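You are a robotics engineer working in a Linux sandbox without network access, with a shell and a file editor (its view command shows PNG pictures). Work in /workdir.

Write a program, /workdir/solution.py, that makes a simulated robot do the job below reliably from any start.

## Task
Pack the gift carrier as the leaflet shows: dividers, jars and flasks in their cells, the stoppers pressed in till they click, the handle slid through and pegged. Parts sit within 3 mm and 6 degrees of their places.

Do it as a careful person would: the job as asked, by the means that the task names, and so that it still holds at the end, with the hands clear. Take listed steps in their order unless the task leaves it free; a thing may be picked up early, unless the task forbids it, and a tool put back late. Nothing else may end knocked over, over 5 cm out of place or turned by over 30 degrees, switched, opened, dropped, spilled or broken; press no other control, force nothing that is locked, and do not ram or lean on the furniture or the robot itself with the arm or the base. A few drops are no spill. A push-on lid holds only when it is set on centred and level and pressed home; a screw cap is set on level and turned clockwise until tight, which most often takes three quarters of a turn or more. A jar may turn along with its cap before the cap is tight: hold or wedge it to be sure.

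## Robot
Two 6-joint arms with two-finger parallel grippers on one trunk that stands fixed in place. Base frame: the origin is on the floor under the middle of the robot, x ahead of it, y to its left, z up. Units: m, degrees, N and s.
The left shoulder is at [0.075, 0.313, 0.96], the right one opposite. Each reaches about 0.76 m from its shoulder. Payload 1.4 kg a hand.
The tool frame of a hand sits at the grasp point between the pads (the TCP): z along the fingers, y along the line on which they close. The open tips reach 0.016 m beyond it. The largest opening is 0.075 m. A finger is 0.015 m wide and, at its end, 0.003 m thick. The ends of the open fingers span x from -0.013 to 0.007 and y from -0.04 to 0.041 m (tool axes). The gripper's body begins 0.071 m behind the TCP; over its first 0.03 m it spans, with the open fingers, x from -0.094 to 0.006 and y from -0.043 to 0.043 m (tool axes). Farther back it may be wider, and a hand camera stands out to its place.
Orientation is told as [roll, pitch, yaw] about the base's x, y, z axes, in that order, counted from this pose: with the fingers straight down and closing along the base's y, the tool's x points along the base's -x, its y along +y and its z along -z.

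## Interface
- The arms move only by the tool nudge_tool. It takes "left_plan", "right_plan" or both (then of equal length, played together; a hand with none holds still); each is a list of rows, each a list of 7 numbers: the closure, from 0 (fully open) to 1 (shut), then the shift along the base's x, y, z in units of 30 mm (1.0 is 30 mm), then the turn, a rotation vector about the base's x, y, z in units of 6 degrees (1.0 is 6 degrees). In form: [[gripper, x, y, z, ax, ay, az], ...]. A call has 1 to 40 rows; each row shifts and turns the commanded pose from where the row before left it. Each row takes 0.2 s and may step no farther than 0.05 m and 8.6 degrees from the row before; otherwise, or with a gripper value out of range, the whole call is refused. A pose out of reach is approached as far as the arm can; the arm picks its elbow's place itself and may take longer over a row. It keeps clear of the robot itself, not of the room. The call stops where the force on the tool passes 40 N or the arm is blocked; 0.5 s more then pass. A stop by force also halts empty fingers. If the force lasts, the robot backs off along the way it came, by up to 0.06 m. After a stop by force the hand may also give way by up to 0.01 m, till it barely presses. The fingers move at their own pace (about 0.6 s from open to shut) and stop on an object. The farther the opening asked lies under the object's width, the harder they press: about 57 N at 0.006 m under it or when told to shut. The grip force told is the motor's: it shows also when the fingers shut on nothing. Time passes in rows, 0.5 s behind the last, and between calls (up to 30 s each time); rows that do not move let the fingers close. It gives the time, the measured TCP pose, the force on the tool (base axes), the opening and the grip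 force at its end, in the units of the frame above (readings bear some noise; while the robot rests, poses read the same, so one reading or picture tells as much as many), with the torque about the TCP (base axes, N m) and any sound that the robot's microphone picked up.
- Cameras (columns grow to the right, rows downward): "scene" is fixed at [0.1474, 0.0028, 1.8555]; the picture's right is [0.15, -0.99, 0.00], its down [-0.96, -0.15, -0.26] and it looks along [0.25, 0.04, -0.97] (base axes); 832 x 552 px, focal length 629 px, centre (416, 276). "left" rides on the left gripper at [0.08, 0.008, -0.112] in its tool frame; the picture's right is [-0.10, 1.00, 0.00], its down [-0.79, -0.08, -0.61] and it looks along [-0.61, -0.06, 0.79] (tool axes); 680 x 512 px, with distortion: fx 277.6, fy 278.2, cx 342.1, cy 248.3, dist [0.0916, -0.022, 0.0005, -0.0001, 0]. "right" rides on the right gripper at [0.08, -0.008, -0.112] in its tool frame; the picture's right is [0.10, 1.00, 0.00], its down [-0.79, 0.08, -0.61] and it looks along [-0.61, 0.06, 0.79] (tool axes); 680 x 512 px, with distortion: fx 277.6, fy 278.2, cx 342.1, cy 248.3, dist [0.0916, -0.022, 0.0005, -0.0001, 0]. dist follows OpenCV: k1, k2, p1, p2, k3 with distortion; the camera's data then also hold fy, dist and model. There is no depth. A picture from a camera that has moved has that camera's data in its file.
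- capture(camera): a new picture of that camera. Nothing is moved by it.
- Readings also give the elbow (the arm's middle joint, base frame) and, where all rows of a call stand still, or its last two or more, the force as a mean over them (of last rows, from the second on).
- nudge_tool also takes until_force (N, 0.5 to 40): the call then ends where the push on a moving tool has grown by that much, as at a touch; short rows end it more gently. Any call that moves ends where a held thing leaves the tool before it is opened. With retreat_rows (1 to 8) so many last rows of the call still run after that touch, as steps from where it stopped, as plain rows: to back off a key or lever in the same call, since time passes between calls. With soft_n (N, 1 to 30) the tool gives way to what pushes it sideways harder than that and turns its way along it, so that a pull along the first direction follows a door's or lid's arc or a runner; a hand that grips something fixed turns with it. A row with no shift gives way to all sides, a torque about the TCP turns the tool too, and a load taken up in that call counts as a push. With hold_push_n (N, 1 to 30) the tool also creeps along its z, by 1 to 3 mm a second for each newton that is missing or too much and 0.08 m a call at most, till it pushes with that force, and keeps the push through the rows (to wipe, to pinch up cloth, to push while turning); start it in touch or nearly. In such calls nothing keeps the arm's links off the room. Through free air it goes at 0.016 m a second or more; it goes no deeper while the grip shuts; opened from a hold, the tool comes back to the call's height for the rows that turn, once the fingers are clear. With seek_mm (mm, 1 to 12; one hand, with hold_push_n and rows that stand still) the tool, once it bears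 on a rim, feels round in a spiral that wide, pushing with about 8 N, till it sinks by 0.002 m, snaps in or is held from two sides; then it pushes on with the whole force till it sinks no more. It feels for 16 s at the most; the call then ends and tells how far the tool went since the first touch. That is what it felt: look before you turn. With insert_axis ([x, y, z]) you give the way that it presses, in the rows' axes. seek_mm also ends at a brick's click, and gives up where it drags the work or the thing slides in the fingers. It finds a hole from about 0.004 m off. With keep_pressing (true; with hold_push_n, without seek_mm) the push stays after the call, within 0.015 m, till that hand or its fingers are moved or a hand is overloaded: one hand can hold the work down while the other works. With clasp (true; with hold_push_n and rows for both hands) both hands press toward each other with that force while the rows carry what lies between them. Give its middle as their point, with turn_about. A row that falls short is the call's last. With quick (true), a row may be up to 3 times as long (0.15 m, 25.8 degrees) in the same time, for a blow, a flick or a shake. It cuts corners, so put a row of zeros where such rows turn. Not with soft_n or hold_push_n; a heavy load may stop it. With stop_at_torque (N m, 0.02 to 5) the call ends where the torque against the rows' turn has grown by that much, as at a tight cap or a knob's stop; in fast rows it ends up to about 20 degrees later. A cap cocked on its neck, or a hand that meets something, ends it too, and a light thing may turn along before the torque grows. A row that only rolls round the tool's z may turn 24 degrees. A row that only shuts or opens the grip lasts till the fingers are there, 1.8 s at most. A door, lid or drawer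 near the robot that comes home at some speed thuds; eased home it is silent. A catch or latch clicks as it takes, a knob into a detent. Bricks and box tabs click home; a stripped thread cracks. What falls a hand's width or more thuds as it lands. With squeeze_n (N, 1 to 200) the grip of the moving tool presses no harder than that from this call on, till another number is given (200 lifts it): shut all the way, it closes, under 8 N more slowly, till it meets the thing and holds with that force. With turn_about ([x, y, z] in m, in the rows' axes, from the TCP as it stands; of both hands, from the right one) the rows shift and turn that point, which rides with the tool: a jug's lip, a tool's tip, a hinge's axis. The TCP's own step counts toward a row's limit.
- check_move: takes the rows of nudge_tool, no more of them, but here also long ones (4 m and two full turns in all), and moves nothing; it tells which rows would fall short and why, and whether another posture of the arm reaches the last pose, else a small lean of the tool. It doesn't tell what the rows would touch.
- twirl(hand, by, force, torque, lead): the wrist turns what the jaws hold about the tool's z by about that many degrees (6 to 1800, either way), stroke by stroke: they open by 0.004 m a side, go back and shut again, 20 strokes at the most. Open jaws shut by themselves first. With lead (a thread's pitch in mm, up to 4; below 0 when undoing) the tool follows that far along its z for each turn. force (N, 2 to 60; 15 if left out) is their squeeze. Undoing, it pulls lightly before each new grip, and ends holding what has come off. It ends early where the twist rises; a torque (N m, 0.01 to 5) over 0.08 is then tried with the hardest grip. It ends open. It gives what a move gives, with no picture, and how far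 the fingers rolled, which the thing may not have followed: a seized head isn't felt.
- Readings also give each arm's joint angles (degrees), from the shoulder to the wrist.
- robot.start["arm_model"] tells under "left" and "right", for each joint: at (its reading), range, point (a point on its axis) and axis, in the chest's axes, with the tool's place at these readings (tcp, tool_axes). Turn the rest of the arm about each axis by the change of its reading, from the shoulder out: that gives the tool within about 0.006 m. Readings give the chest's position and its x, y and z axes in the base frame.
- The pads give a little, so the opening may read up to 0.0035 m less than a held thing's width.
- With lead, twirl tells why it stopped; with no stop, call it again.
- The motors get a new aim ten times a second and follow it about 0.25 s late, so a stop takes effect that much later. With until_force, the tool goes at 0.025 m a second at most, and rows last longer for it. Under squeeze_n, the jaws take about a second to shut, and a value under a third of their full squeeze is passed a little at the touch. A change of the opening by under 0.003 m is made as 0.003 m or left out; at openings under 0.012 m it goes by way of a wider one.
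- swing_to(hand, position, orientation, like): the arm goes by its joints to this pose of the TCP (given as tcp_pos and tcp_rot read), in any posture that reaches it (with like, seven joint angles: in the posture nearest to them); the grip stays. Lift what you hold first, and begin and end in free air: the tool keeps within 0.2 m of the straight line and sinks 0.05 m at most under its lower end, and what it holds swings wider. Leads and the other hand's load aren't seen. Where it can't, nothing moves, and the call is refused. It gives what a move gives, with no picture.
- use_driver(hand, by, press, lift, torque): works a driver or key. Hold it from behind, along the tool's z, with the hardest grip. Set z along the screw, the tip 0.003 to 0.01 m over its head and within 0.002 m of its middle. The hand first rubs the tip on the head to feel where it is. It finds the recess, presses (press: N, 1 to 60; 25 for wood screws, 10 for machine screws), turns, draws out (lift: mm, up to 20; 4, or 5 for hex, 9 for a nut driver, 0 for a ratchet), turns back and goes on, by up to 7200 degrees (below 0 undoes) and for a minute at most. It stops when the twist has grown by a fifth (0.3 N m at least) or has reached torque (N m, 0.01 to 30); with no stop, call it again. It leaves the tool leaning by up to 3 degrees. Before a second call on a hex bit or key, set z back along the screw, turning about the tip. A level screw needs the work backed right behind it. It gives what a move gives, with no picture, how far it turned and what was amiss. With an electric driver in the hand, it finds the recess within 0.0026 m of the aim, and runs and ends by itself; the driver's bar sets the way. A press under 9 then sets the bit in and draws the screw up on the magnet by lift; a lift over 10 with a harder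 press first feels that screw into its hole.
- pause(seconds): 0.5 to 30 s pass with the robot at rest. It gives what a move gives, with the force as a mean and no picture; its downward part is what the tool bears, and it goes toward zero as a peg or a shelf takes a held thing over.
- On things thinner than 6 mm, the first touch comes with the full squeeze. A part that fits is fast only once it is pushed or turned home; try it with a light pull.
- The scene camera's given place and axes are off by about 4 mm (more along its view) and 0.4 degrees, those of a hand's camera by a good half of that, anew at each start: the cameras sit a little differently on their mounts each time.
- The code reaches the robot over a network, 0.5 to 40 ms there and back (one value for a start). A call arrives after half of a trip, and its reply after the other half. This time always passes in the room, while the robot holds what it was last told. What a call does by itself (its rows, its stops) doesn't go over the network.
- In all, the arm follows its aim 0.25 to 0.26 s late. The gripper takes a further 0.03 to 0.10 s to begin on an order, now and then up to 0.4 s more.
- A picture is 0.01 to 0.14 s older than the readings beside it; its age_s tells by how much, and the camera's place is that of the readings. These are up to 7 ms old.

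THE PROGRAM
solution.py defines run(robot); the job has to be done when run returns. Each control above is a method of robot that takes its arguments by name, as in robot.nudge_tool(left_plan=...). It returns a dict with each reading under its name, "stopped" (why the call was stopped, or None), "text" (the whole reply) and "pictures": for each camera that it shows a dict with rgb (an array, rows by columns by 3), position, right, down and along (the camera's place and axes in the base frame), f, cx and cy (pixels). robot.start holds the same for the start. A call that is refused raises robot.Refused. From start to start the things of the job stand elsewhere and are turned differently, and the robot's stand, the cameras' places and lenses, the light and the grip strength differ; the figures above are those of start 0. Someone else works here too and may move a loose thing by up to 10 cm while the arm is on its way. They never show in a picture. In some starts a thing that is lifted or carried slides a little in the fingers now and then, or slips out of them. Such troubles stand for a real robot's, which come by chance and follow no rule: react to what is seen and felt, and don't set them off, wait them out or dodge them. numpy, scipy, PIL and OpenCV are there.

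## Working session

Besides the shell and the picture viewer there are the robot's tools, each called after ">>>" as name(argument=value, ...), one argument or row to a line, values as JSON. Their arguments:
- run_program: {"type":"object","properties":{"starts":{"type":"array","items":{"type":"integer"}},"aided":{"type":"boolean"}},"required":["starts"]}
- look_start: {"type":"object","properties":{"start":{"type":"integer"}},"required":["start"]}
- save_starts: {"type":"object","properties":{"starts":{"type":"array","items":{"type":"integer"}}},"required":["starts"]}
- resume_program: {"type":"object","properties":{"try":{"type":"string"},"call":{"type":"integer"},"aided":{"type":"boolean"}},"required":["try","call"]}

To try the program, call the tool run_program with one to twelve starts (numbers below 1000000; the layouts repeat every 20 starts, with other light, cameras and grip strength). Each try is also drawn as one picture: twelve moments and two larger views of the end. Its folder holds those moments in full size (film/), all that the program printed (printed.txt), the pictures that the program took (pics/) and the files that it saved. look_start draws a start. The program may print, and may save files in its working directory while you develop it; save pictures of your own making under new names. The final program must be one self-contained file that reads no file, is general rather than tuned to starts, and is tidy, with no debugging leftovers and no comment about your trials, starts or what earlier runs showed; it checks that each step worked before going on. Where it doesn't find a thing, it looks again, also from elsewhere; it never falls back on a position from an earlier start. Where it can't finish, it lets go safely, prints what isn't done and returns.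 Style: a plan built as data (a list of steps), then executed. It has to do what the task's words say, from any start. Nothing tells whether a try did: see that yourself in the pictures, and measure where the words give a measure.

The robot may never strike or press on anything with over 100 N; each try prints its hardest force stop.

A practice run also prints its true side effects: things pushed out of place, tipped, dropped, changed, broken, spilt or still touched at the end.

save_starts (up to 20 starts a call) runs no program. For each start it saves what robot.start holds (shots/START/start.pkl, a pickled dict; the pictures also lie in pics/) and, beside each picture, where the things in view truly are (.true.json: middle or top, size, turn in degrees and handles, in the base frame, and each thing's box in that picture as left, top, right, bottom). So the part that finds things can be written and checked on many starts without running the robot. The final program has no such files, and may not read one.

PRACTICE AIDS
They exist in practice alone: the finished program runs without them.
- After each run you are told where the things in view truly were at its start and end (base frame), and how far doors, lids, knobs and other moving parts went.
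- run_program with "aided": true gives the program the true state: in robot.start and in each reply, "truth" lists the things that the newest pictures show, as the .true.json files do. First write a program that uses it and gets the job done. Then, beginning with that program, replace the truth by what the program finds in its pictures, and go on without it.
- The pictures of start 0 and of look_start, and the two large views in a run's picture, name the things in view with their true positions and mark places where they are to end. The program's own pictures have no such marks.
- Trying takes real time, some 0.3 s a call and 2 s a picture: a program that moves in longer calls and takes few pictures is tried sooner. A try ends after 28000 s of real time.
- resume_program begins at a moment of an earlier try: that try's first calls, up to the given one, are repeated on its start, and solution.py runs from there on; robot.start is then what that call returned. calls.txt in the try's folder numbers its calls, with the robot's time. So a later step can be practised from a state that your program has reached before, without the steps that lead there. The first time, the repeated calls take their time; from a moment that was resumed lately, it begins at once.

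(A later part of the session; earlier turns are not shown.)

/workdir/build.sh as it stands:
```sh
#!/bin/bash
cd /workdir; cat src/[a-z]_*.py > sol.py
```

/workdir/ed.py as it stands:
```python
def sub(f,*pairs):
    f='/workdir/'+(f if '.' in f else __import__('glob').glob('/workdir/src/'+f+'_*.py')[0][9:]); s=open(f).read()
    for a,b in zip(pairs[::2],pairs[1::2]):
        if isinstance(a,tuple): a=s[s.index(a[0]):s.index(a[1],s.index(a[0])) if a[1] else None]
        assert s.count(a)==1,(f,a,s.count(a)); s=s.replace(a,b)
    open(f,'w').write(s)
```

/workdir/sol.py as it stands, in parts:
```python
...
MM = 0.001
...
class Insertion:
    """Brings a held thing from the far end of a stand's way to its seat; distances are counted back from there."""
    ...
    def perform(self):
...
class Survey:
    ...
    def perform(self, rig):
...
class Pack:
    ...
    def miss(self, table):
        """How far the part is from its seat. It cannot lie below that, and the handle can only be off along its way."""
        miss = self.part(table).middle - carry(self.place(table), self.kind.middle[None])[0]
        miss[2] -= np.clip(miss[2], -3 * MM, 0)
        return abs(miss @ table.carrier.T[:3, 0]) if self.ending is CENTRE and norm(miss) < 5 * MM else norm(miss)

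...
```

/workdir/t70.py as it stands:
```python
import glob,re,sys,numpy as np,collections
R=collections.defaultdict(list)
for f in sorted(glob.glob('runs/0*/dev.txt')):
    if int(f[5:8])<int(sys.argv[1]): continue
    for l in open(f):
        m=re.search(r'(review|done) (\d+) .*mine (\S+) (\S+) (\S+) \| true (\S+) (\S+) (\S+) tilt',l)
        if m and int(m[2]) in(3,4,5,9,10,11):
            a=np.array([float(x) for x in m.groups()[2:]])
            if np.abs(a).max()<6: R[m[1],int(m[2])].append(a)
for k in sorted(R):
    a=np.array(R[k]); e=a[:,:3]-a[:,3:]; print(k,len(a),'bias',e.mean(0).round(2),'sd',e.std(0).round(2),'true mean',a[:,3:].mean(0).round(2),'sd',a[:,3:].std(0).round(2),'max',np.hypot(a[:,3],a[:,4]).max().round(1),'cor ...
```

>>> run_program(
  starts=[66,67,69,70,71,72,73,74],
  aided=true,
)

```text
start 66: the program ran to its end; ended at 1236 s after 896 calls; force stops 0; side effects: none; picture: runs/040_start66/film.png
truly, at the start (base frame, m): gift carrier middle [0.426, 0.081, 0.846], turned -76.0 degrees; long card divider middle [0.547, -0.198, 0.798], turned -88.0 degrees; carrier handle middle [0.397, -0.202, 0.787], turned -88.0 degrees; small ajvar jar middle [0.436, 0.267, 0.818], turned 15.0 degrees; brandy flask middle [0.521, 0.59, 0.787], turned 2.0 degrees; small plum butter jar middle [0.428, 0.573, 0.788], turned 2.0 degrees; brandy flask middle [0.518, 0.37, 0.827], turned -90.0 degrees; small apricot jar middle [0.418, 0.37, 0.818], turned -90.0 degrees; brandy flask middle [0.518, 0.282, 0.827], turned -90.0 degrees; short card divider middle [0.497, -0.199, 0.798], turned -88.0 degrees; handle peg middle [0.364, -0.295, 0.777], turned -108.0 degrees; short card divider middle [0.449, -0.201, 0.798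], turned -88.0 degrees; handle peg middle [0.334, -0.319, 0.777], turned 17.0 degrees; flask stopper middle [0.362, 0.447, 0.783], turned -125.0 degrees; flask stopper middle [0.333, 0.37, 0.784], turned -90.0 degrees; flask stopper middle [0.333, 0.187, 0.773], turned -60.0 degrees
truly, at the end (base frame, m): gift carrier middle [0.373, 0.06, 0.846], turned -87.0 degrees; long card divider middle [0.373, 0.06, 0.794], turned -87.0 degrees; carrier handle middle [0.373, 0.061, 0.909], turned -87.0 degrees; small ajvar jar middle [0.338, 0.123, 0.814], turned -95.0 degrees; brandy flask middle [0.403, 0.128, 0.823], turned -71.0 degrees; small plum butter jar middle [0.34, 0.06, 0.814], turned 139.0 degrees; brandy flask middle [0.403, 0.061, 0.823], turned -141.0 degrees; small apricot jar middle [0.346, -0.007, 0.814], turned -154.0 degrees; brandy flask middle [0.408, -0.002, 0.823], turned 159.0 degrees; short card divider middle [0.375, 0.028, 0.794], turned -177.0 degrees; handle peg middle [0.38, -0.055, 0.914], turned -165.0 degrees; short card divider middle [0.371, 0.092, 0.794], turned -177.0 degrees; handle peg middle [0.366, 0.177, 0.914], turned -155.0 degrees; flask stopper middle [0.403, 0.061, 0.883], turned -163.0 degrees; flask stopper middle [0.408, -0.002, 0.883], turned 106.0 degrees; flask stopper middle [0.403, 0.128, 0.883], turned -8.0 degrees
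11@711 refit mine -2.1 -0.8 0.4 | true -2.8 -0.8 0.5 tilt 0
true 0.5 0.7 0.7 1.6 2.5 1.8 1.5 2.6 1.7 1.1 2.0 2.1 1.0 1.4 1.2
undone [] calls 896 real 1276

start 67: the program ran to its end; ended at 1264 s after 934 calls; force stops 0; side effects: none; picture: runs/040_start67/film.png
truly, at the start (base frame, m): gift carrier middle [0.505, -0.066, 0.846], turned -110.0 degrees; long card divider middle [0.594, -0.352, 0.798], turned -86.0 degrees; carrier handle middle [0.445, -0.362, 0.787], turned -86.0 degrees; small ajvar jar middle [0.468, 0.132, 0.818], turned -90.0 degrees; brandy flask middle [0.593, 0.344, 0.827], turned -165.0 degrees; small plum butter jar middle [0.467, 0.427, 0.788], turned -1.0 degrees; brandy flask middle [0.571, 0.242, 0.827], turned -87.0 degrees; small apricot jar middle [0.485, 0.214, 0.818], turned -79.0 degrees; brandy flask middle [0.568, 0.132, 0.827], turned -90.0 degrees; short card divider middle [0.544, -0.355, 0.798], turned -86.0 degrees; handle peg middle [0.41, -0.429, 0.777], turned 13.0 degrees; short card divider middle [0.496, -0.358, 0.798], turned -86.0 degrees; handle peg middle [0.383, -0.487, 0.777], turned -27.0 degrees; flask stopper middle [0.383, 0.308, 0.784], turned -90.0 degrees; flask stopper middle [0.338, 0.223, 0.774], turned -154.0 degrees; flask stopper middle [0.338, 0.359, 0.773], turned 31.0 degrees
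truly, at the end (base frame, m): gift carrier middle [0.411, -0.053, 0.846], turned -90.0 degrees; long card divider middle [0.411, -0.053, 0.794], turned 90.0 degrees; carrier handle middle [0.412, -0.053, 0.909], turned -90.0 degrees; small ajvar jar middle [0.379, 0.012, 0.814], turned 179.0 degrees; brandy flask middle [0.444, 0.012, 0.823], turned 153.0 degrees; small plum butter jar middle [0.38, -0.053, 0.814], turned -63.0 degrees; brandy flask middle [0.444, -0.052, 0.823], turned -130.0 degrees; small apricot jar middle [0.38, -0.117, 0.814], turned -120.0 degrees; brandy flask middle [0.445, -0.119, 0.823], turned -168.0 degrees; short card divider middle [0.411, -0.085, 0.794], turned 0.0 degrees; handle peg middle [0.411, -0.169, 0.914], turned -117.0 degrees; short card divider middle [0.411, -0.02, 0.794], turned 0.0 degrees; handle peg middle [0.411, 0.062, 0.914], turned 158.0 degrees; flask stopper middle [0.444, 0.012, 0.883], turned 175.0 degrees; flask stopper middle [0.445, -0.119, 0.883], turned 128.0 degrees; flask stopper middle [0.444, -0.052, 0.883], turned -35.0 degrees
4@300 refit mine 0.8 2.0 -0.2 | true 0.9 1.5 -0.0 tilt 0
4@694 refit mine 0.6 2.2 -0.7 | true 0.9 2.5 -0.0 tilt 0
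12@797 refit mine -2.2 0.3 -1.1 | true -2.0 0.0 -1.0 tilt 0
12@827 refit mine -1.9 0.7 -0.3 | true -2.0 1.0 -1.0 tilt 0
true 0.5 0.8 0.8 2.2 1.5 0.4 2.2 1.4 0.3 0.5 1.6 2.3 1.0 1.4 1.0
undone [] calls 934 real 1319

start 69: the program ran to its end; ended at 1306 s after 963 calls; force stops 0; side effects: none; picture: runs/040_start69/film.png
truly, at the start (base frame, m): gift carrier middle [0.445, 0.043, 0.846], turned -89.0 degrees; long card divider middle [0.55, -0.25, 0.798], turned -90.0 degrees; carrier handle middle [0.4, -0.251, 0.787], turned -90.0 degrees; small ajvar jar middle [0.44, 0.241, 0.818], turned -80.0 degrees; brandy flask middle [0.475, 0.452, 0.827], turned 62.0 degrees; small plum butter jar middle [0.378, 0.533, 0.788], turned 5.0 degrees; brandy flask middle [0.518, 0.32, 0.827], turned -90.0 degrees; small apricot jar middle [0.418, 0.32, 0.818], turned -90.0 degrees; brandy flask middle [0.518, 0.232, 0.827], turned -90.0 degrees; short card divider middle [0.5, -0.25, 0.798], turned -90.0 degrees; handle peg middle [0.46, -0.363, 0.777], turned 20.0 degrees; short card divider middle [0.452, -0.251, 0.798], turned -90.0 degrees; handle peg middle [0.324, -0.38, 0.777], turned 123.0 degrees; flask stopper middle [0.291, 0.459, 0.773], turned 36.0 degrees; flask stopper middle [0.307, 0.295, 0.784], turned -28.0 degrees; flask stopper middle [0.357, 0.296, 0.784], turned 103.0 degrees
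truly, at the end (base frame, m): gift carrier middle [0.372, 0.027, 0.846], turned -91.0 degrees; carrier handle middle [0.372, 0.028, 0.909], turned -91.0 degrees; small ajvar jar middle [0.34, 0.092, 0.814], turned 178.0 degrees; brandy flask middle [0.404, -0.039, 0.823], turned -76.0 degrees; small plum butter jar middle [0.34, 0.027, 0.814], turned -118.0 degrees; brandy flask middle [0.406, 0.091, 0.823], turned -133.0 degrees; small apricot jar middle [0.339, -0.037, 0.814], turned -145.0 degrees; brandy flask middle [0.406, 0.026, 0.823], turned -121.0 degrees; short card divider middle [0.372, -0.005, 0.794], turned 179.0 degrees; short card divider middle [0.373, 0.059, 0.794], turned 180.0 degrees; handle peg middle [0.372, 0.144, 0.914], turned 148.0 degrees; flask stopper middle [0.404, -0.039, 0.883], turned -42.0 degrees; flask stopper middle [0.406, 0.026, 0.883], turned -83.0 degrees; flask stopper middle [0.406, 0.091, 0.883], turned 76.0 degrees; preserves board middle [0.433, 0.32, 0.771], turned -90.0 degrees; divider board middle [0.441, -0.251, 0.778], turned -90.0 degrees
truly, parts that move: nutcracker lever turns from 0 (shut) to 100 (open) degrees: 100 at the start, 100 to 100 on the way, 100 at the end
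8@469 the fingers missed the stopper pick<take<fetch
8@526 the left arm was stopped on its way: out of reach travel<travel<travel<pick<take<fetch
true 1.1 0.9 0.8 0.6 1.6 0.7 0.7 1.6 0.8 0.8 0.8 0.9 1.0 2.0 1.2
undone [] calls 963 real 1261

start 70: the program ran to its end; ended at 1392 s after 1008 calls; force stops 0; side effects: none; picture: runs/040_start70/film.png
truly, at the start (base frame, m): gift carrier middle [0.425, 0.036, 0.846], turned -93.0 degrees; long card divider middle [0.492, -0.233, 0.798], turned -85.0 degrees; carrier handle middle [0.343, -0.247, 0.787], turned -85.0 degrees; small ajvar jar middle [0.368, 0.232, 0.818], turned -90.0 degrees; brandy flask middle [0.457, 0.42, 0.827], turned -92.0 degrees; small plum butter jar middle [0.37, 0.446, 0.818], turned 111.0 degrees; brandy flask middle [0.468, 0.32, 0.827], turned -90.0 degrees; small apricot jar middle [0.358, 0.315, 0.818], turned 64.0 degrees; brandy flask middle [0.473, 0.204, 0.827], turned 86.0 degrees; short card divider middle [0.443, -0.238, 0.798], turned -85.0 degrees; handle peg middle [0.309, -0.24, 0.777], turned -166.0 degrees; short card divider middle [0.395, -0.242, 0.798], turned -85.0 degrees; handle peg middle [0.308, -0.363, 0.777], turned -157.0 degrees; flask stopper middle [0.256, 0.219, 0.784], turned -61.0 degrees; flask stopper middle [0.225, 0.304, 0.771], turned -59.0 degrees; flask stopper middle [0.264, 0.465, 0.773], turned 37.0 degrees
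truly, at the end (base frame, m): gift carrier middle [0.379, 0.036, 0.846], turned -89.0 degrees; carrier handle middle [0.379, 0.036, 0.909], turned -90.0 degrees; small ajvar jar middle [0.346, 0.1, 0.814], turned 168.0 degrees; brandy flask middle [0.412, -0.029, 0.823], turned 142.0 degrees; small plum butter jar middle [0.347, 0.035, 0.814], turned 58.0 degrees; brandy flask middle [0.412, 0.036, 0.823], turned -123.0 degrees; small apricot jar middle [0.347, -0.028, 0.814], turned 11.0 degrees; brandy flask middle [0.41, 0.1, 0.823], turned 60.0 degrees; short card divider middle [0.379, 0.004, 0.794], turned -179.0 degrees; handle peg middle [0.378, 0.152, 0.914], turned 166.0 degrees; short card divider middle [0.379, 0.069, 0.794], turned -179.0 degrees; handle peg middle [0.38, -0.08, 0.914], turned 153.0 degrees; flask stopper middle [0.412, -0.029, 0.883], turned -93.0 degrees; flask stopper middle [0.412, 0.036, 0.883], turned -64.0 degrees; preserves board middle [0.383, 0.32, 0.771], turned -90.0 degrees; divider board middle [0.384, -0.243, 0.778], turned -84.0 degrees
3@298 refit mine 1.3 -1.5 0.2 | true 2.4 -2.7 -0.0 tilt 0
4@374 refit mine 2.5 2.8 -0.4 | true 3.5 2.4 -0.0 tilt 0
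4@402 refit mine 0.7 2.3 -0.2 | true 0.5 2.5 -0.0 tilt 0
10@737 refit mine -2.3 0.9 0.3 | true -2.6 1.5 0.5 tilt 0
true ? 0.9 0.9 0.6 0.6 1.5 0.7 0.7 1.6 0.8 0.8 1.7 0.2 0.8 0.8
undone [] calls 1008 real 1496

start 71: the program ran to its end; ended at 1152 s after 877 calls; force stops 0; side effects: none; picture: runs/040_start71/film.png
truly, at the start (base frame, m): gift carrier middle [0.432, -0.081, 0.846], turned -100.0 degrees; long card divider middle [0.558, -0.368, 0.798], turned -92.0 degrees; carrier handle middle [0.408, -0.363, 0.787], turned -92.0 degrees; small ajvar jar middle [0.414, 0.127, 0.818], turned -93.0 degrees; brandy flask middle [0.523, 0.297, 0.827], turned -93.0 degrees; small plum butter jar middle [0.44, 0.344, 0.818], turned -27.0 degrees; brandy flask middle [0.511, 0.193, 0.827], turned 62.0 degrees; small apricot jar middle [0.419, 0.214, 0.818], turned -93.0 degrees; brandy flask middle [0.499, 0.091, 0.827], turned 52.0 degrees; short card divider middle [0.508, -0.367, 0.798], turned -92.0 degrees; handle peg middle [0.331, -0.452, 0.777], turned -55.0 degrees; short card divider middle [0.46, -0.365, 0.798], turned -92.0 degrees; handle peg middle [0.369, -0.49, 0.777], turned -15.0 degrees; flask stopper middle [0.306, 0.314, 0.783], turned -101.0 degrees; flask stopper middle [0.334, 0.219, 0.784], turned -93.0 degrees; flask stopper middle [0.329, 0.131, 0.784], turned -93.0 degrees
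truly, at the end (base frame, m): gift carrier middle [0.381, -0.062, 0.846], turned -90.0 degrees; long card divider middle [0.38, -0.062, 0.794], turned -90.0 degrees; carrier handle middle [0.381, -0.062, 0.909], turned -90.0 degrees; small ajvar jar middle [0.348, 0.002, 0.814], turned 165.0 degrees; brandy flask middle [0.414, 0.002, 0.823], turned -147.0 degrees; small plum butter jar middle [0.349, -0.061, 0.814], turned -68.0 degrees; brandy flask middle [0.414, -0.063, 0.823], turned 32.0 degrees; small apricot jar middle [0.349, -0.127, 0.814], turned -135.0 degrees; brandy flask middle [0.413, -0.127, 0.823], turned -26.0 degrees; short card divider middle [0.381, -0.094, 0.794], turned 0.0 degrees; handle peg middle [0.381, 0.054, 0.914], turned -162.0 degrees; short card divider middle [0.38, -0.03, 0.794], turned 0.0 degrees; handle peg middle [0.382, -0.177, 0.914], turned 176.0 degrees; flask stopper middle [0.413, -0.127, 0.883], turned -119.0 degrees; flask stopper middle [0.414, 0.002, 0.883], turned -78.0 degrees; flask stopper middle [0.414, -0.063, 0.883], turned -101.0 degrees
5@343 refit mine 0.4 2.5 -0.3 | true 0.9 1.5 -0.0 tilt 0
5@384 refit mine 1.9 1.7 -0.1 | true 1.9 1.5 -0.0 tilt 0
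3@707 refit mine 2.3 0.2 -0.4 | true 1.9 0.5 -0.0 tilt 0
true 1.1 1.2 0.7 0.6 1.1 1.1 0.6 1.2 1.2 1.1 1.3 0.7 0.2 0.3 1.3
undone [] calls 877 real 1149

start 72: the program ran to its end; ended at 1479 s after 1078 calls; force stops 0; side effects: none; picture: runs/040_start72/film.png
truly, at the start (base frame, m): gift carrier middle [0.432, 0.008, 0.846], turned -101.0 degrees; long card divider middle [0.543, -0.265, 0.798], turned -90.0 degrees; carrier handle middle [0.393, -0.265, 0.787], turned -90.0 degrees; small ajvar jar middle [0.401, 0.248, 0.818], turned -88.0 degrees; brandy flask middle [0.509, 0.43, 0.827], turned 147.0 degrees; small plum butter jar middle [0.409, 0.441, 0.818], turned -108.0 degrees; brandy flask middle [0.514, 0.328, 0.827], turned -86.0 degrees; small apricot jar middle [0.414, 0.322, 0.818], turned -86.0 degrees; brandy flask middle [0.501, 0.206, 0.827], turned -61.0 degrees; short card divider middle [0.493, -0.265, 0.798], turned -90.0 degrees; handle peg middle [0.35, -0.397, 0.777], turned -11.0 degrees; short card divider middle [0.445, -0.265, 0.798], turned -90.0 degrees; handle peg middle [0.309, -0.382, 0.777], turned -58.0 degrees; flask stopper middle [0.294, 0.121, 0.773], turned -115.0 degrees; flask stopper middle [0.329, 0.317, 0.784], turned -86.0 degrees; flask stopper middle [0.334, 0.229, 0.784], turned -86.0 degrees
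truly, at the end (base frame, m): gift carrier middle [0.394, -0.001, 0.846], turned -91.0 degrees; long card divider middle [0.395, -0.001, 0.794], turned -91.0 degrees; carrier handle middle [0.394, -0.001, 0.909], turned -92.0 degrees; small ajvar jar middle [0.364, 0.064, 0.814], turned 175.0 degrees; brandy flask middle [0.428, -0.002, 0.823], turned 92.0 degrees; small plum butter jar middle [0.362, -0.002, 0.814], turned -163.0 degrees; brandy flask middle [0.43, 0.063, 0.823], turned -130.0 degrees; small apricot jar middle [0.36, -0.065, 0.814], turned -142.0 degrees; brandy flask middle [0.425, -0.068, 0.823], turned -152.0 degrees; short card divider middle [0.393, -0.033, 0.794], turned 179.0 degrees; handle peg middle [0.397, 0.115, 0.914], turned -79.0 degrees; short card divider middle [0.395, 0.032, 0.794], turned 179.0 degrees; handle peg middle [0.39, -0.117, 0.914], turned 176.0 degrees; flask stopper middle [0.43, 0.063, 0.883], turned -125.0 degrees; flask stopper middle [0.425, -0.068, 0.883], turned -128.0 degrees; flask stopper middle [0.428, -0.002, 0.883], turned 110.0 degrees
5@332 refit mine 0.4 2.0 0.2 | true 1.3 2.4 -0.0 tilt 0
7@433 lifting the stopper: row 6 (left hand): the held thing left fetch
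7@513 the stopper is not where it was best_fit<locate<put_down<fetch
9@730 refit mine 2.7 -3.2 0.1 | true 3.5 -1.6 0.5 tilt 0
10@800 refit mine -1.7 -0.5 0.3 | true -1.5 0.5 0.5 tilt 0
12@1043 refit mine -2.3 -0.5 -0.9 | true -2.0 -0.0 -1.0 tilt 0
true 1.1 0.7 0.7 1.1 1.5 1.9 1.2 1.5 1.9 1.2 1.9 0.6 0.2 0.2 1.1
undone [] calls 1078 real 1461

start 73: the program ran to its end; ended at 1041 s after 740 calls; force stops 0; side effects: none; picture: runs/040_start73/film.png
truly, at the start (base frame, m): gift carrier middle [0.431, 0.123, 0.846], turned -85.0 degrees; long card divider middle [0.549, -0.153, 0.798], turned -85.0 degrees; carrier handle middle [0.399, -0.165, 0.787], turned -85.0 degrees; small ajvar jar middle [0.395, 0.312, 0.818], turned 99.0 degrees; brandy flask middle [0.517, 0.538, 0.827], turned -143.0 degrees; small plum butter jar middle [0.418, 0.508, 0.818], turned -90.0 degrees; brandy flask middle [0.518, 0.42, 0.827], turned -90.0 degrees; small apricot jar middle [0.418, 0.42, 0.818], turned -90.0 degrees; brandy flask middle [0.518, 0.332, 0.827], turned -90.0 degrees; short card divider middle [0.499, -0.157, 0.798], turned -85.0 degrees; handle peg middle [0.337, -0.135, 0.792], turned -85.0 degrees; short card divider middle [0.451, -0.161, 0.798], turned -85.0 degrees; handle peg middle [0.449, -0.281, 0.777], turned -86.0 degrees; flask stopper middle [0.274, 0.542, 0.771], turned -163.0 degrees; flask stopper middle [0.341, 0.552, 0.783], turned -156.0 degrees; flask stopper middle [0.308, 0.384, 0.784], turned 50.0 degrees
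truly, at the end (base frame, m): gift carrier middle [0.375, 0.109, 0.846], turned -89.0 degrees; long card divider middle [0.375, 0.109, 0.794], turned -89.0 degrees; carrier handle middle [0.375, 0.109, 0.909], turned -89.0 degrees; small ajvar jar middle [0.34, 0.173, 0.814], turned -14.0 degrees; brandy flask middle [0.407, 0.11, 0.823], turned 162.0 degrees; small plum butter jar middle [0.342, 0.108, 0.814], turned -143.0 degrees; brandy flask middle [0.406, 0.173, 0.823], turned -155.0 degrees; small apricot jar middle [0.344, 0.043, 0.814], turned -167.0 degrees; brandy flask middle [0.41, 0.045, 0.823], turned -51.0 degrees; short card divider middle [0.375, 0.077, 0.794], turned -179.0 degrees; handle peg middle [0.371, 0.225, 0.914], turned -45.0 degrees; short card divider middle [0.374, 0.142, 0.794], turned 1.0 degrees; handle peg middle [0.377, -0.007, 0.914], turned -139.0 degrees; flask stopper middle [0.406, 0.173, 0.883], turned -34.0 degrees; flask stopper middle [0.407, 0.11, 0.883], turned 126.0 degrees; flask stopper middle [0.41, 0.045, 0.883], turned 56.0 degrees
true 0.5 0.8 1.0 1.3 0.7 1.6 1.3 0.6 1.6 1.3 0.8 0.6 0.2 1.7 0.4
undone [] calls 740 real 1036

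start 74: the program ran to its end; ended at 1310 s after 989 calls; force stops 0; side effects: none; picture: runs/040_start74/film.png
truly, at the start (base frame, m): gift carrier middle [0.523, -0.01, 0.846], turned -90.0 degrees; long card divider middle [0.599, -0.288, 0.798], turned -91.0 degrees; carrier handle middle [0.458, -0.407, 0.783], turned -98.0 degrees; small ajvar jar middle [0.472, 0.183, 0.818], turned -91.0 degrees; brandy flask middle [0.564, 0.38, 0.827], turned -175.0 degrees; small plum butter jar middle [0.472, 0.388, 0.818], turned -113.0 degrees; brandy flask middle [0.554, 0.282, 0.827], turned -61.0 degrees; small apricot jar middle [0.475, 0.271, 0.818], turned -91.0 degrees; brandy flask middle [0.572, 0.181, 0.827], turned -91.0 degrees; short card divider middle [0.549, -0.287, 0.798], turned -91.0 degrees; handle peg middle [0.414, -0.265, 0.777], turned -179.0 degrees; short card divider middle [0.501, -0.285, 0.798], turned -91.0 degrees; handle peg middle [0.41, -0.391, 0.777], turned -127.0 degrees; flask stopper middle [0.376, 0.395, 0.784], turned -81.0 degrees; flask stopper middle [0.366, 0.313, 0.784], turned -67.0 degrees; flask stopper middle [0.363, 0.169, 0.784], turned 48.0 degrees
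truly, at the end (base frame, m): gift carrier middle [0.413, -0.009, 0.846], turned -92.0 degrees; long card divider middle [0.413, -0.009, 0.794], turned -92.0 degrees; carrier handle middle [0.414, -0.01, 0.909], turned 88.0 degrees; small ajvar jar middle [0.382, 0.056, 0.814], turned 164.0 degrees; brandy flask middle [0.446, -0.01, 0.823], turned 131.0 degrees; small plum butter jar middle [0.381, -0.007, 0.814], turned -155.0 degrees; brandy flask middle [0.443, -0.078, 0.823], turned -164.0 degrees; small apricot jar middle [0.378, -0.072, 0.814], turned -147.0 degrees; brandy flask middle [0.448, 0.053, 0.823], turned 20.0 degrees; short card divider middle [0.412, -0.041, 0.794], turned 178.0 degrees; handle peg middle [0.417, 0.106, 0.914], turned -101.0 degrees; short card divider middle [0.414, 0.023, 0.794], turned 178.0 degrees; handle peg middle [0.41, -0.125, 0.914], turned 155.0 degrees; flask stopper middle [0.448, 0.053, 0.883], turned 163.0 degrees; flask stopper middle [0.446, -0.01, 0.883], turned -98.0 degrees; flask stopper middle [0.443, -0.078, 0.883], turned -21.0 degrees
4@311 refit mine 1.8 -0.1 -0.1 | true 2.8 0.6 -0.0 tilt 0
11@722 refit mine -1.3 -1.2 0.5 | true -0.9 -0.3 0.5 tilt 0
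11@751 refit mine -2.0 -1.2 -0.7 | true -0.9 -0.3 0.5 tilt 0
true 0.5 0.7 0.7 2.9 0.6 1.8 3.0 0.5 1.9 1.3 1.2 1.1 1.4 1.0 0.9
undone [] calls 989 real 1349
```

```bash
cd /workdir && grep -n "review\|done [0-9]" runs/040_start74/dev.txt | cut -c1-130; python t70.py 40
```

```text
23: 117 done 0 t 222 real 262 mine -0.1 -0.5 0.4 | true 0.0 0.0 0.5 tilt 0
37: 164 done 1 t 279 real 321 mine -0.5 -0.1 0.1 | true 0.5 -0.1 0.5 tilt 0
51: 211 done 2 t 339 real 378 mine -0.4 -0.6 0.2 | true -0.5 0.1 0.5 tilt 0
65: 254 done 3 t 396 real 430 mine 1.7 -0.3 -0.0 | true 1.8 -0.1 -0.0 tilt 0
82: 311 NOT done 4 t 460 real 497 mine 1.8 -0.1 -0.1 | true 2.8 0.6 -0.0 tilt 0
99: 354 done 4 t 512 real 546 mine -1.0 -0.0 0.4 | true -1.2 0.5 -0.0 tilt 0
116: 405 done 5 t 582 real 606 mine 0.5 0.1 0.0 | true 0.7 0.3 -0.0 tilt 0
134: 462 done 6 t 655 real 667 mine 1.9 0.3 -0.1 | true 2.9 -0.1 0.1 tilt 0
148: 508 done 7 t 714 real 709 mine -1.0 0.6 -0.1 | true -0.2 0.5 0.1 tilt 0
162: 554 done 8 t 778 real 756 mine 0.8 0.2 -0.1 | true 1.8 0.3 0.1 tilt 0
179: 611 done 9 t 843 real 812 mine -0.4 -1.0 -0.3 | true 1.0 -0.7 0.5 tilt 0
193: 653 done 10 t 900 real 858 mine -1.4 -0.4 0.2 | true -1.0 0.4 0.5 tilt 0
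210: 722 NOT done 11 t 976 real 946 mine -1.3 -1.2 0.5 | true -0.9 -0.3 0.5 tilt 0
221: 751 NOT done 11 t 1016 real 991 mine -2.0 -1.2 -0.7 | true -0.9 -0.3 0.5 tilt 0
232: 779 done 11 t 1050 real 1030 mine -1.0 -0.9 -0.1 | true -0.9 -0.3 0.5 tilt 0
241: 785 done 11.5 t 1064 real 1042 
242: 785    review 3 mine 1.9 -0.2 -0.1 | true 2.8 0.9 -0.0 tilt 0
243: 785    review 4 mine -0.9 0.7 -0.3 | true -0.2 0.5 -0.0 tilt 0
244: 785    review 5 mine 0.9 0.1 -0.3 | true 1.7 0.3 -0.0 tilt 0
245: 785    review 9 mine 0.4 -1.0 -0.4 | true 1.0 -0.7 0.5 tilt 0
246: 785    review 10 mine -0.7 0.1 -0.4 | true -1.0 0.4 0.5 tilt 0
247: 785    review 11 mine -1.2 -0.9 -0.1 | true -0.9 -0.3 0.5 tilt 0
272: 865 done 12 t 1146 real 1169 mine 0.5 0.5 -0.9 | true 1.0 1.0 -1.0 tilt 0
304: 951 done 13 t 1257 real 1296 mine -0.6 0.3 -1.3 | true 0.9 -0.0 -1.0 tilt 0
317: 985 done 14 t 1305 real 1343 mine 0.3 1.4 -1.5 | true 0.0 1.1 -1.0 tilt 0
('done', 3) 10 bias [-0.02  0.31  0.02] sd [0.45 0.65 0.2 ] true mean [ 0.23 -0.41  0.  ] sd [1.14 1.1  0.  ] max 3.6 corr yz -0.21
('done', 4) 13 bias [-0.02 -0.   -0.13] sd [0.51 0.48 0.32] true mean [0.33 0.66 0.  ] sd [1.35 1.2  0.  ] max 4.2 corr yz -0.39
('done', 5) 11 bias [-0.28  0.15 -0.26] sd [0.53 0.53 0.41] true mean [0.62 0.79 0.  ] sd [0.97 1.01 0.  ] max 2.7 corr yz -0.54
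('done', 9) 9 bias [-0.61 -0.27 -0.82] sd [0.52 0.79 0.24] true mean [ 0.78 -0.17  0.5 ] sd [1.01 0.98 0.  ] max 3.8 corr yz -0.43
('done', 10) 10 bias [-0.17 -0.51 -0.38] sd [0.35 0.56 0.24] true mean [-0.56  0.59  0.5 ] sd [1.17 0.7  0.  ] max 3.0 corr yz 0.05
('done', 11) 11 bias [-0.26 -0.48 -0.38] sd [0.47 0.49 0.4 ] true mean [-0.78  0.3   0.5 ] sd [0.88 0.83 0.  ] max 2.9 corr yz 0.00
('review', 3) 8 bias [ 0.05  0.14 -0.45] sd [0.5  0.65 0.14] true mean [0.75 0.4  0.  ] sd [1.22 0.82 0.  ] max 2.9 corr yz -0.79
('review', 4) 8 bias [-0.22  0.19 -0.49] sd [0.37 0.66 0.15] true mean [0.34 0.62 0.  ] sd [0.46 1.45 0.  ] max 2.7 corr yz -0.44
('review', 5) 8 bias [-0.23  0.13 -0.34] sd [0.42 0.54 0.16] true mean [0.59 0.54 0.  ] sd [0.97 0.83 0.  ] max 2.4 corr yz -0.91
('review', 9) 8 bias [ 0.05 -0.04 -0.69] sd [0.49 0.62 0.18] true mean [0.44 0.01 0.5 ] sd [0.34 0.89 0.  ] max 1.5 corr yz 0.06
('review', 10) 8 bias [ 0.16 -0.12 -0.88] sd [0.56 0.61 0.23] true mean [-0.06  0.49  0.5 ] sd [0.91 0.71 0.  ] max 2.1 corr yz -0.56
('review', 11) 8 bias [-0.06 -0.28 -0.43] sd [0.6  0.65 0.48] true mean [-0.5   0.59  0.5 ] sd [0.68 0.8  0.  ] max 2.0 corr yz -0.61
```

```bash
cd /workdir && awk '$1>=455 && $1<=560' runs/040_start69/dev.txt | cut -c1-230
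```

```text
 455    fit carrier lr 0.64 n699 d 0.8 0.1 -0.0 0.0 0.0 0.1 
 455    fit flask lr 0.67 n484 d -0.2 -0.2 -0.3 -0.0 -0.3 0.0 err -1.0 0.3 -0.2 tilt 1/0
 456 done 7 t 621 real 605 mine 0.3 1.1 -0.2 | true 0.4 1.5 0.1 tilt 0
 456 STEP 8 the stopper at -65 mm 
 456  pick stopper left at 356.1 294.1 784.4 up 1.00 grip 1.9 0.0 31.9 lean 7 tilt 4 cost 0.7 play 7.5
 460    fit stopper ll 0.38 n135 d 1.2 1.1 0.2 0.3 1.4 -0.1 err -14.1 67.8 1.3 tilt 5/180 BAD
 467    creep l 1.3/1 0.6/1 0.4/1 0.3/1 0.5/-0 0.2/0 0.7/-0 lead 0.2 0.3 -1.6 F -0.7 -1.0 2.0
 469 TROUBLE Lost the fingers missed the stopper pick<take<fetch
 472 NOT done 8 t 644 real 618 
 472 STEP -2 finding the parts
 521    fit carrier llrrrlrl 0.65 n3930 d -0.1 -0.3 -0.2 0.0 -0.0 0.0 
 521    fit handle rrrrrlrr 0.64 n1969 d 0.4 -0.5 -0.8 -0.1 -0.0 0.2 err 0.6 -1.6 -0.8 tilt 0/0
 521    fit ajvar jar lllllrrl 0.60 n1419 d -0.7 0.4 0.7 0.1 -0.2 -0.0 err -0.6 0.5 0.5 tilt 0/0
 521    fit plum butter jar llllllsl 0.56 n1269 d -0.1 -0.6 0.4 -0.0 -0.0 0.2 err 0.0 -0.4 -0.7 tilt 89/90
 521    fit apricot jar lllllllr 0.58 n1360 d 0.1 0.1 0.1 -0.1 0.0 -0.0 err 0.0 0.5 0.4 tilt 0/0
 521    fit peg rrrrrlrl 0.63 n672 d -0.7 -0.7 0.8 0.2 0.0 1.0 err 0.9 -1.2 0.8 tilt 91/90
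 521    fit peg rrrrrrrr 0.66 n744 d -0.3 -0.8 0.9 0.1 -0.2 0.4 err -0.2 -1.9 1.7 tilt 93/90
 521    fit stopper llllllll 0.00 n0 d 0.0 0.0 0.0 0.0 0.0 0.0 err -14.0 68.1 1.5 tilt 5/180 BAD
 521 done -2 t 740 real 689 
 521 STEP 8 the stopper at -65 mm 
 521  pick stopper left at 371.4 227.7 784.4 up -1.00 grip 9.0 0.0 13.3 lean 126 tilt 54 cost 3.9 play 3.5
 524    send l -> out of reach ["left hand out of reach, approached as far as the arm can: row 4 (row 4: the arm would meet the robot's body; short by 0.005 m and 0.0 degrees)"] F 0.1 0.6 3.1
 525    send l -> out of reach ["left hand out of reach, approached as far as the arm can: row 1 (row 1: the arm would meet the robot's body; short by 0.005 m and 0.0 degrees)"] F 0.0 0.9 2.4
 526    send l -> out of reach ["left hand out of reach, approached as far as the arm can: row 1 (row 1: the arm would meet the robot's body; short by 0.008 m and 1.0 degrees)"] F 0.9 1.2 3.0
 526 TROUBLE NoWay the left arm was stopped on its way: out of reach travel<travel<travel<pick<take<fetch
 527 NOT done 8 t 767 real 707 
 527 STEP 8 the stopper at -65 mm 
 527  pick stopper left at 371.4 227.7 784.4 up -1.00 grip 5.8 0.0 10.6 lean 147 tilt 33 cost 1.5 play 7.5
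 531    fit stopper ll 0.75 n178 d -0.3 -0.4 0.1 -0.7 -0.3 0.0 err -0.3 0.2 1.4 tilt 178/180
 538    creep l 0.7/0 2.0/0 0.8/1 0.5/0 0.5/-1 0.9/0 1.0/0 lead 0.8 -0.6 -0.7 F -4.6 0.4 5.4
 539    opening 23.5 53.1
 543    fit stopper l 0.73 n59 d 0.1 0.8 -0.0 0.5 -0.0 -0.0 err 0.1 1.0 0.5 tilt 111/110
 548    creep l 1.5/3 1.3/2 0.9/-0 0.5/-0 0.1g0 lead -1.2 1.4 -2.6 F -1.3 -0.6 2.5
 553    fit stopper ll 0.72 n174 d -3.6 -11.5 -3.4 5.8 -178.3 -7.8 err 0.1 -0.6 0.6 tilt 65/66
 553  pick stopper left at 509.4 408.5 782.8 up 0.42 grip -8.4 0.0 28.4 lean -49 tilt 18 cost 0.3 play 7.5
 557    fit stopper ll 0.55 n176 d 0.2 1.9 1.2 0.9 -0.1 0.3 err 0.3 1.2 1.9 tilt 64/66
```

```bash
cd /workdir && cat > e1.py <<'E'
from ed import sub
sub('n','''name, attempts = "checking the vessels", 2''','''name, attempts = "checking the vessels", 4''',
'''or later on half a millimetre more.''','''or later on a little more.''',
'''self.miss(rig.table) < self.near + 0.5 * MM and lean''','''self.miss(rig.table) < self.near + max(0.3, 0.2 * thing.refits) * MM and lean''',
'''        thing = arm.held
        Insertion(rig, arm, self, stand).perform()
''','''        thing = arm.held
        rig.reviewed &= not self.kind.filled
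        Insertion(rig, arm, self, stand).perform()
''')
E
python e1.py && ./build.sh && python -c "import sol"
```

```text
(no output)
```

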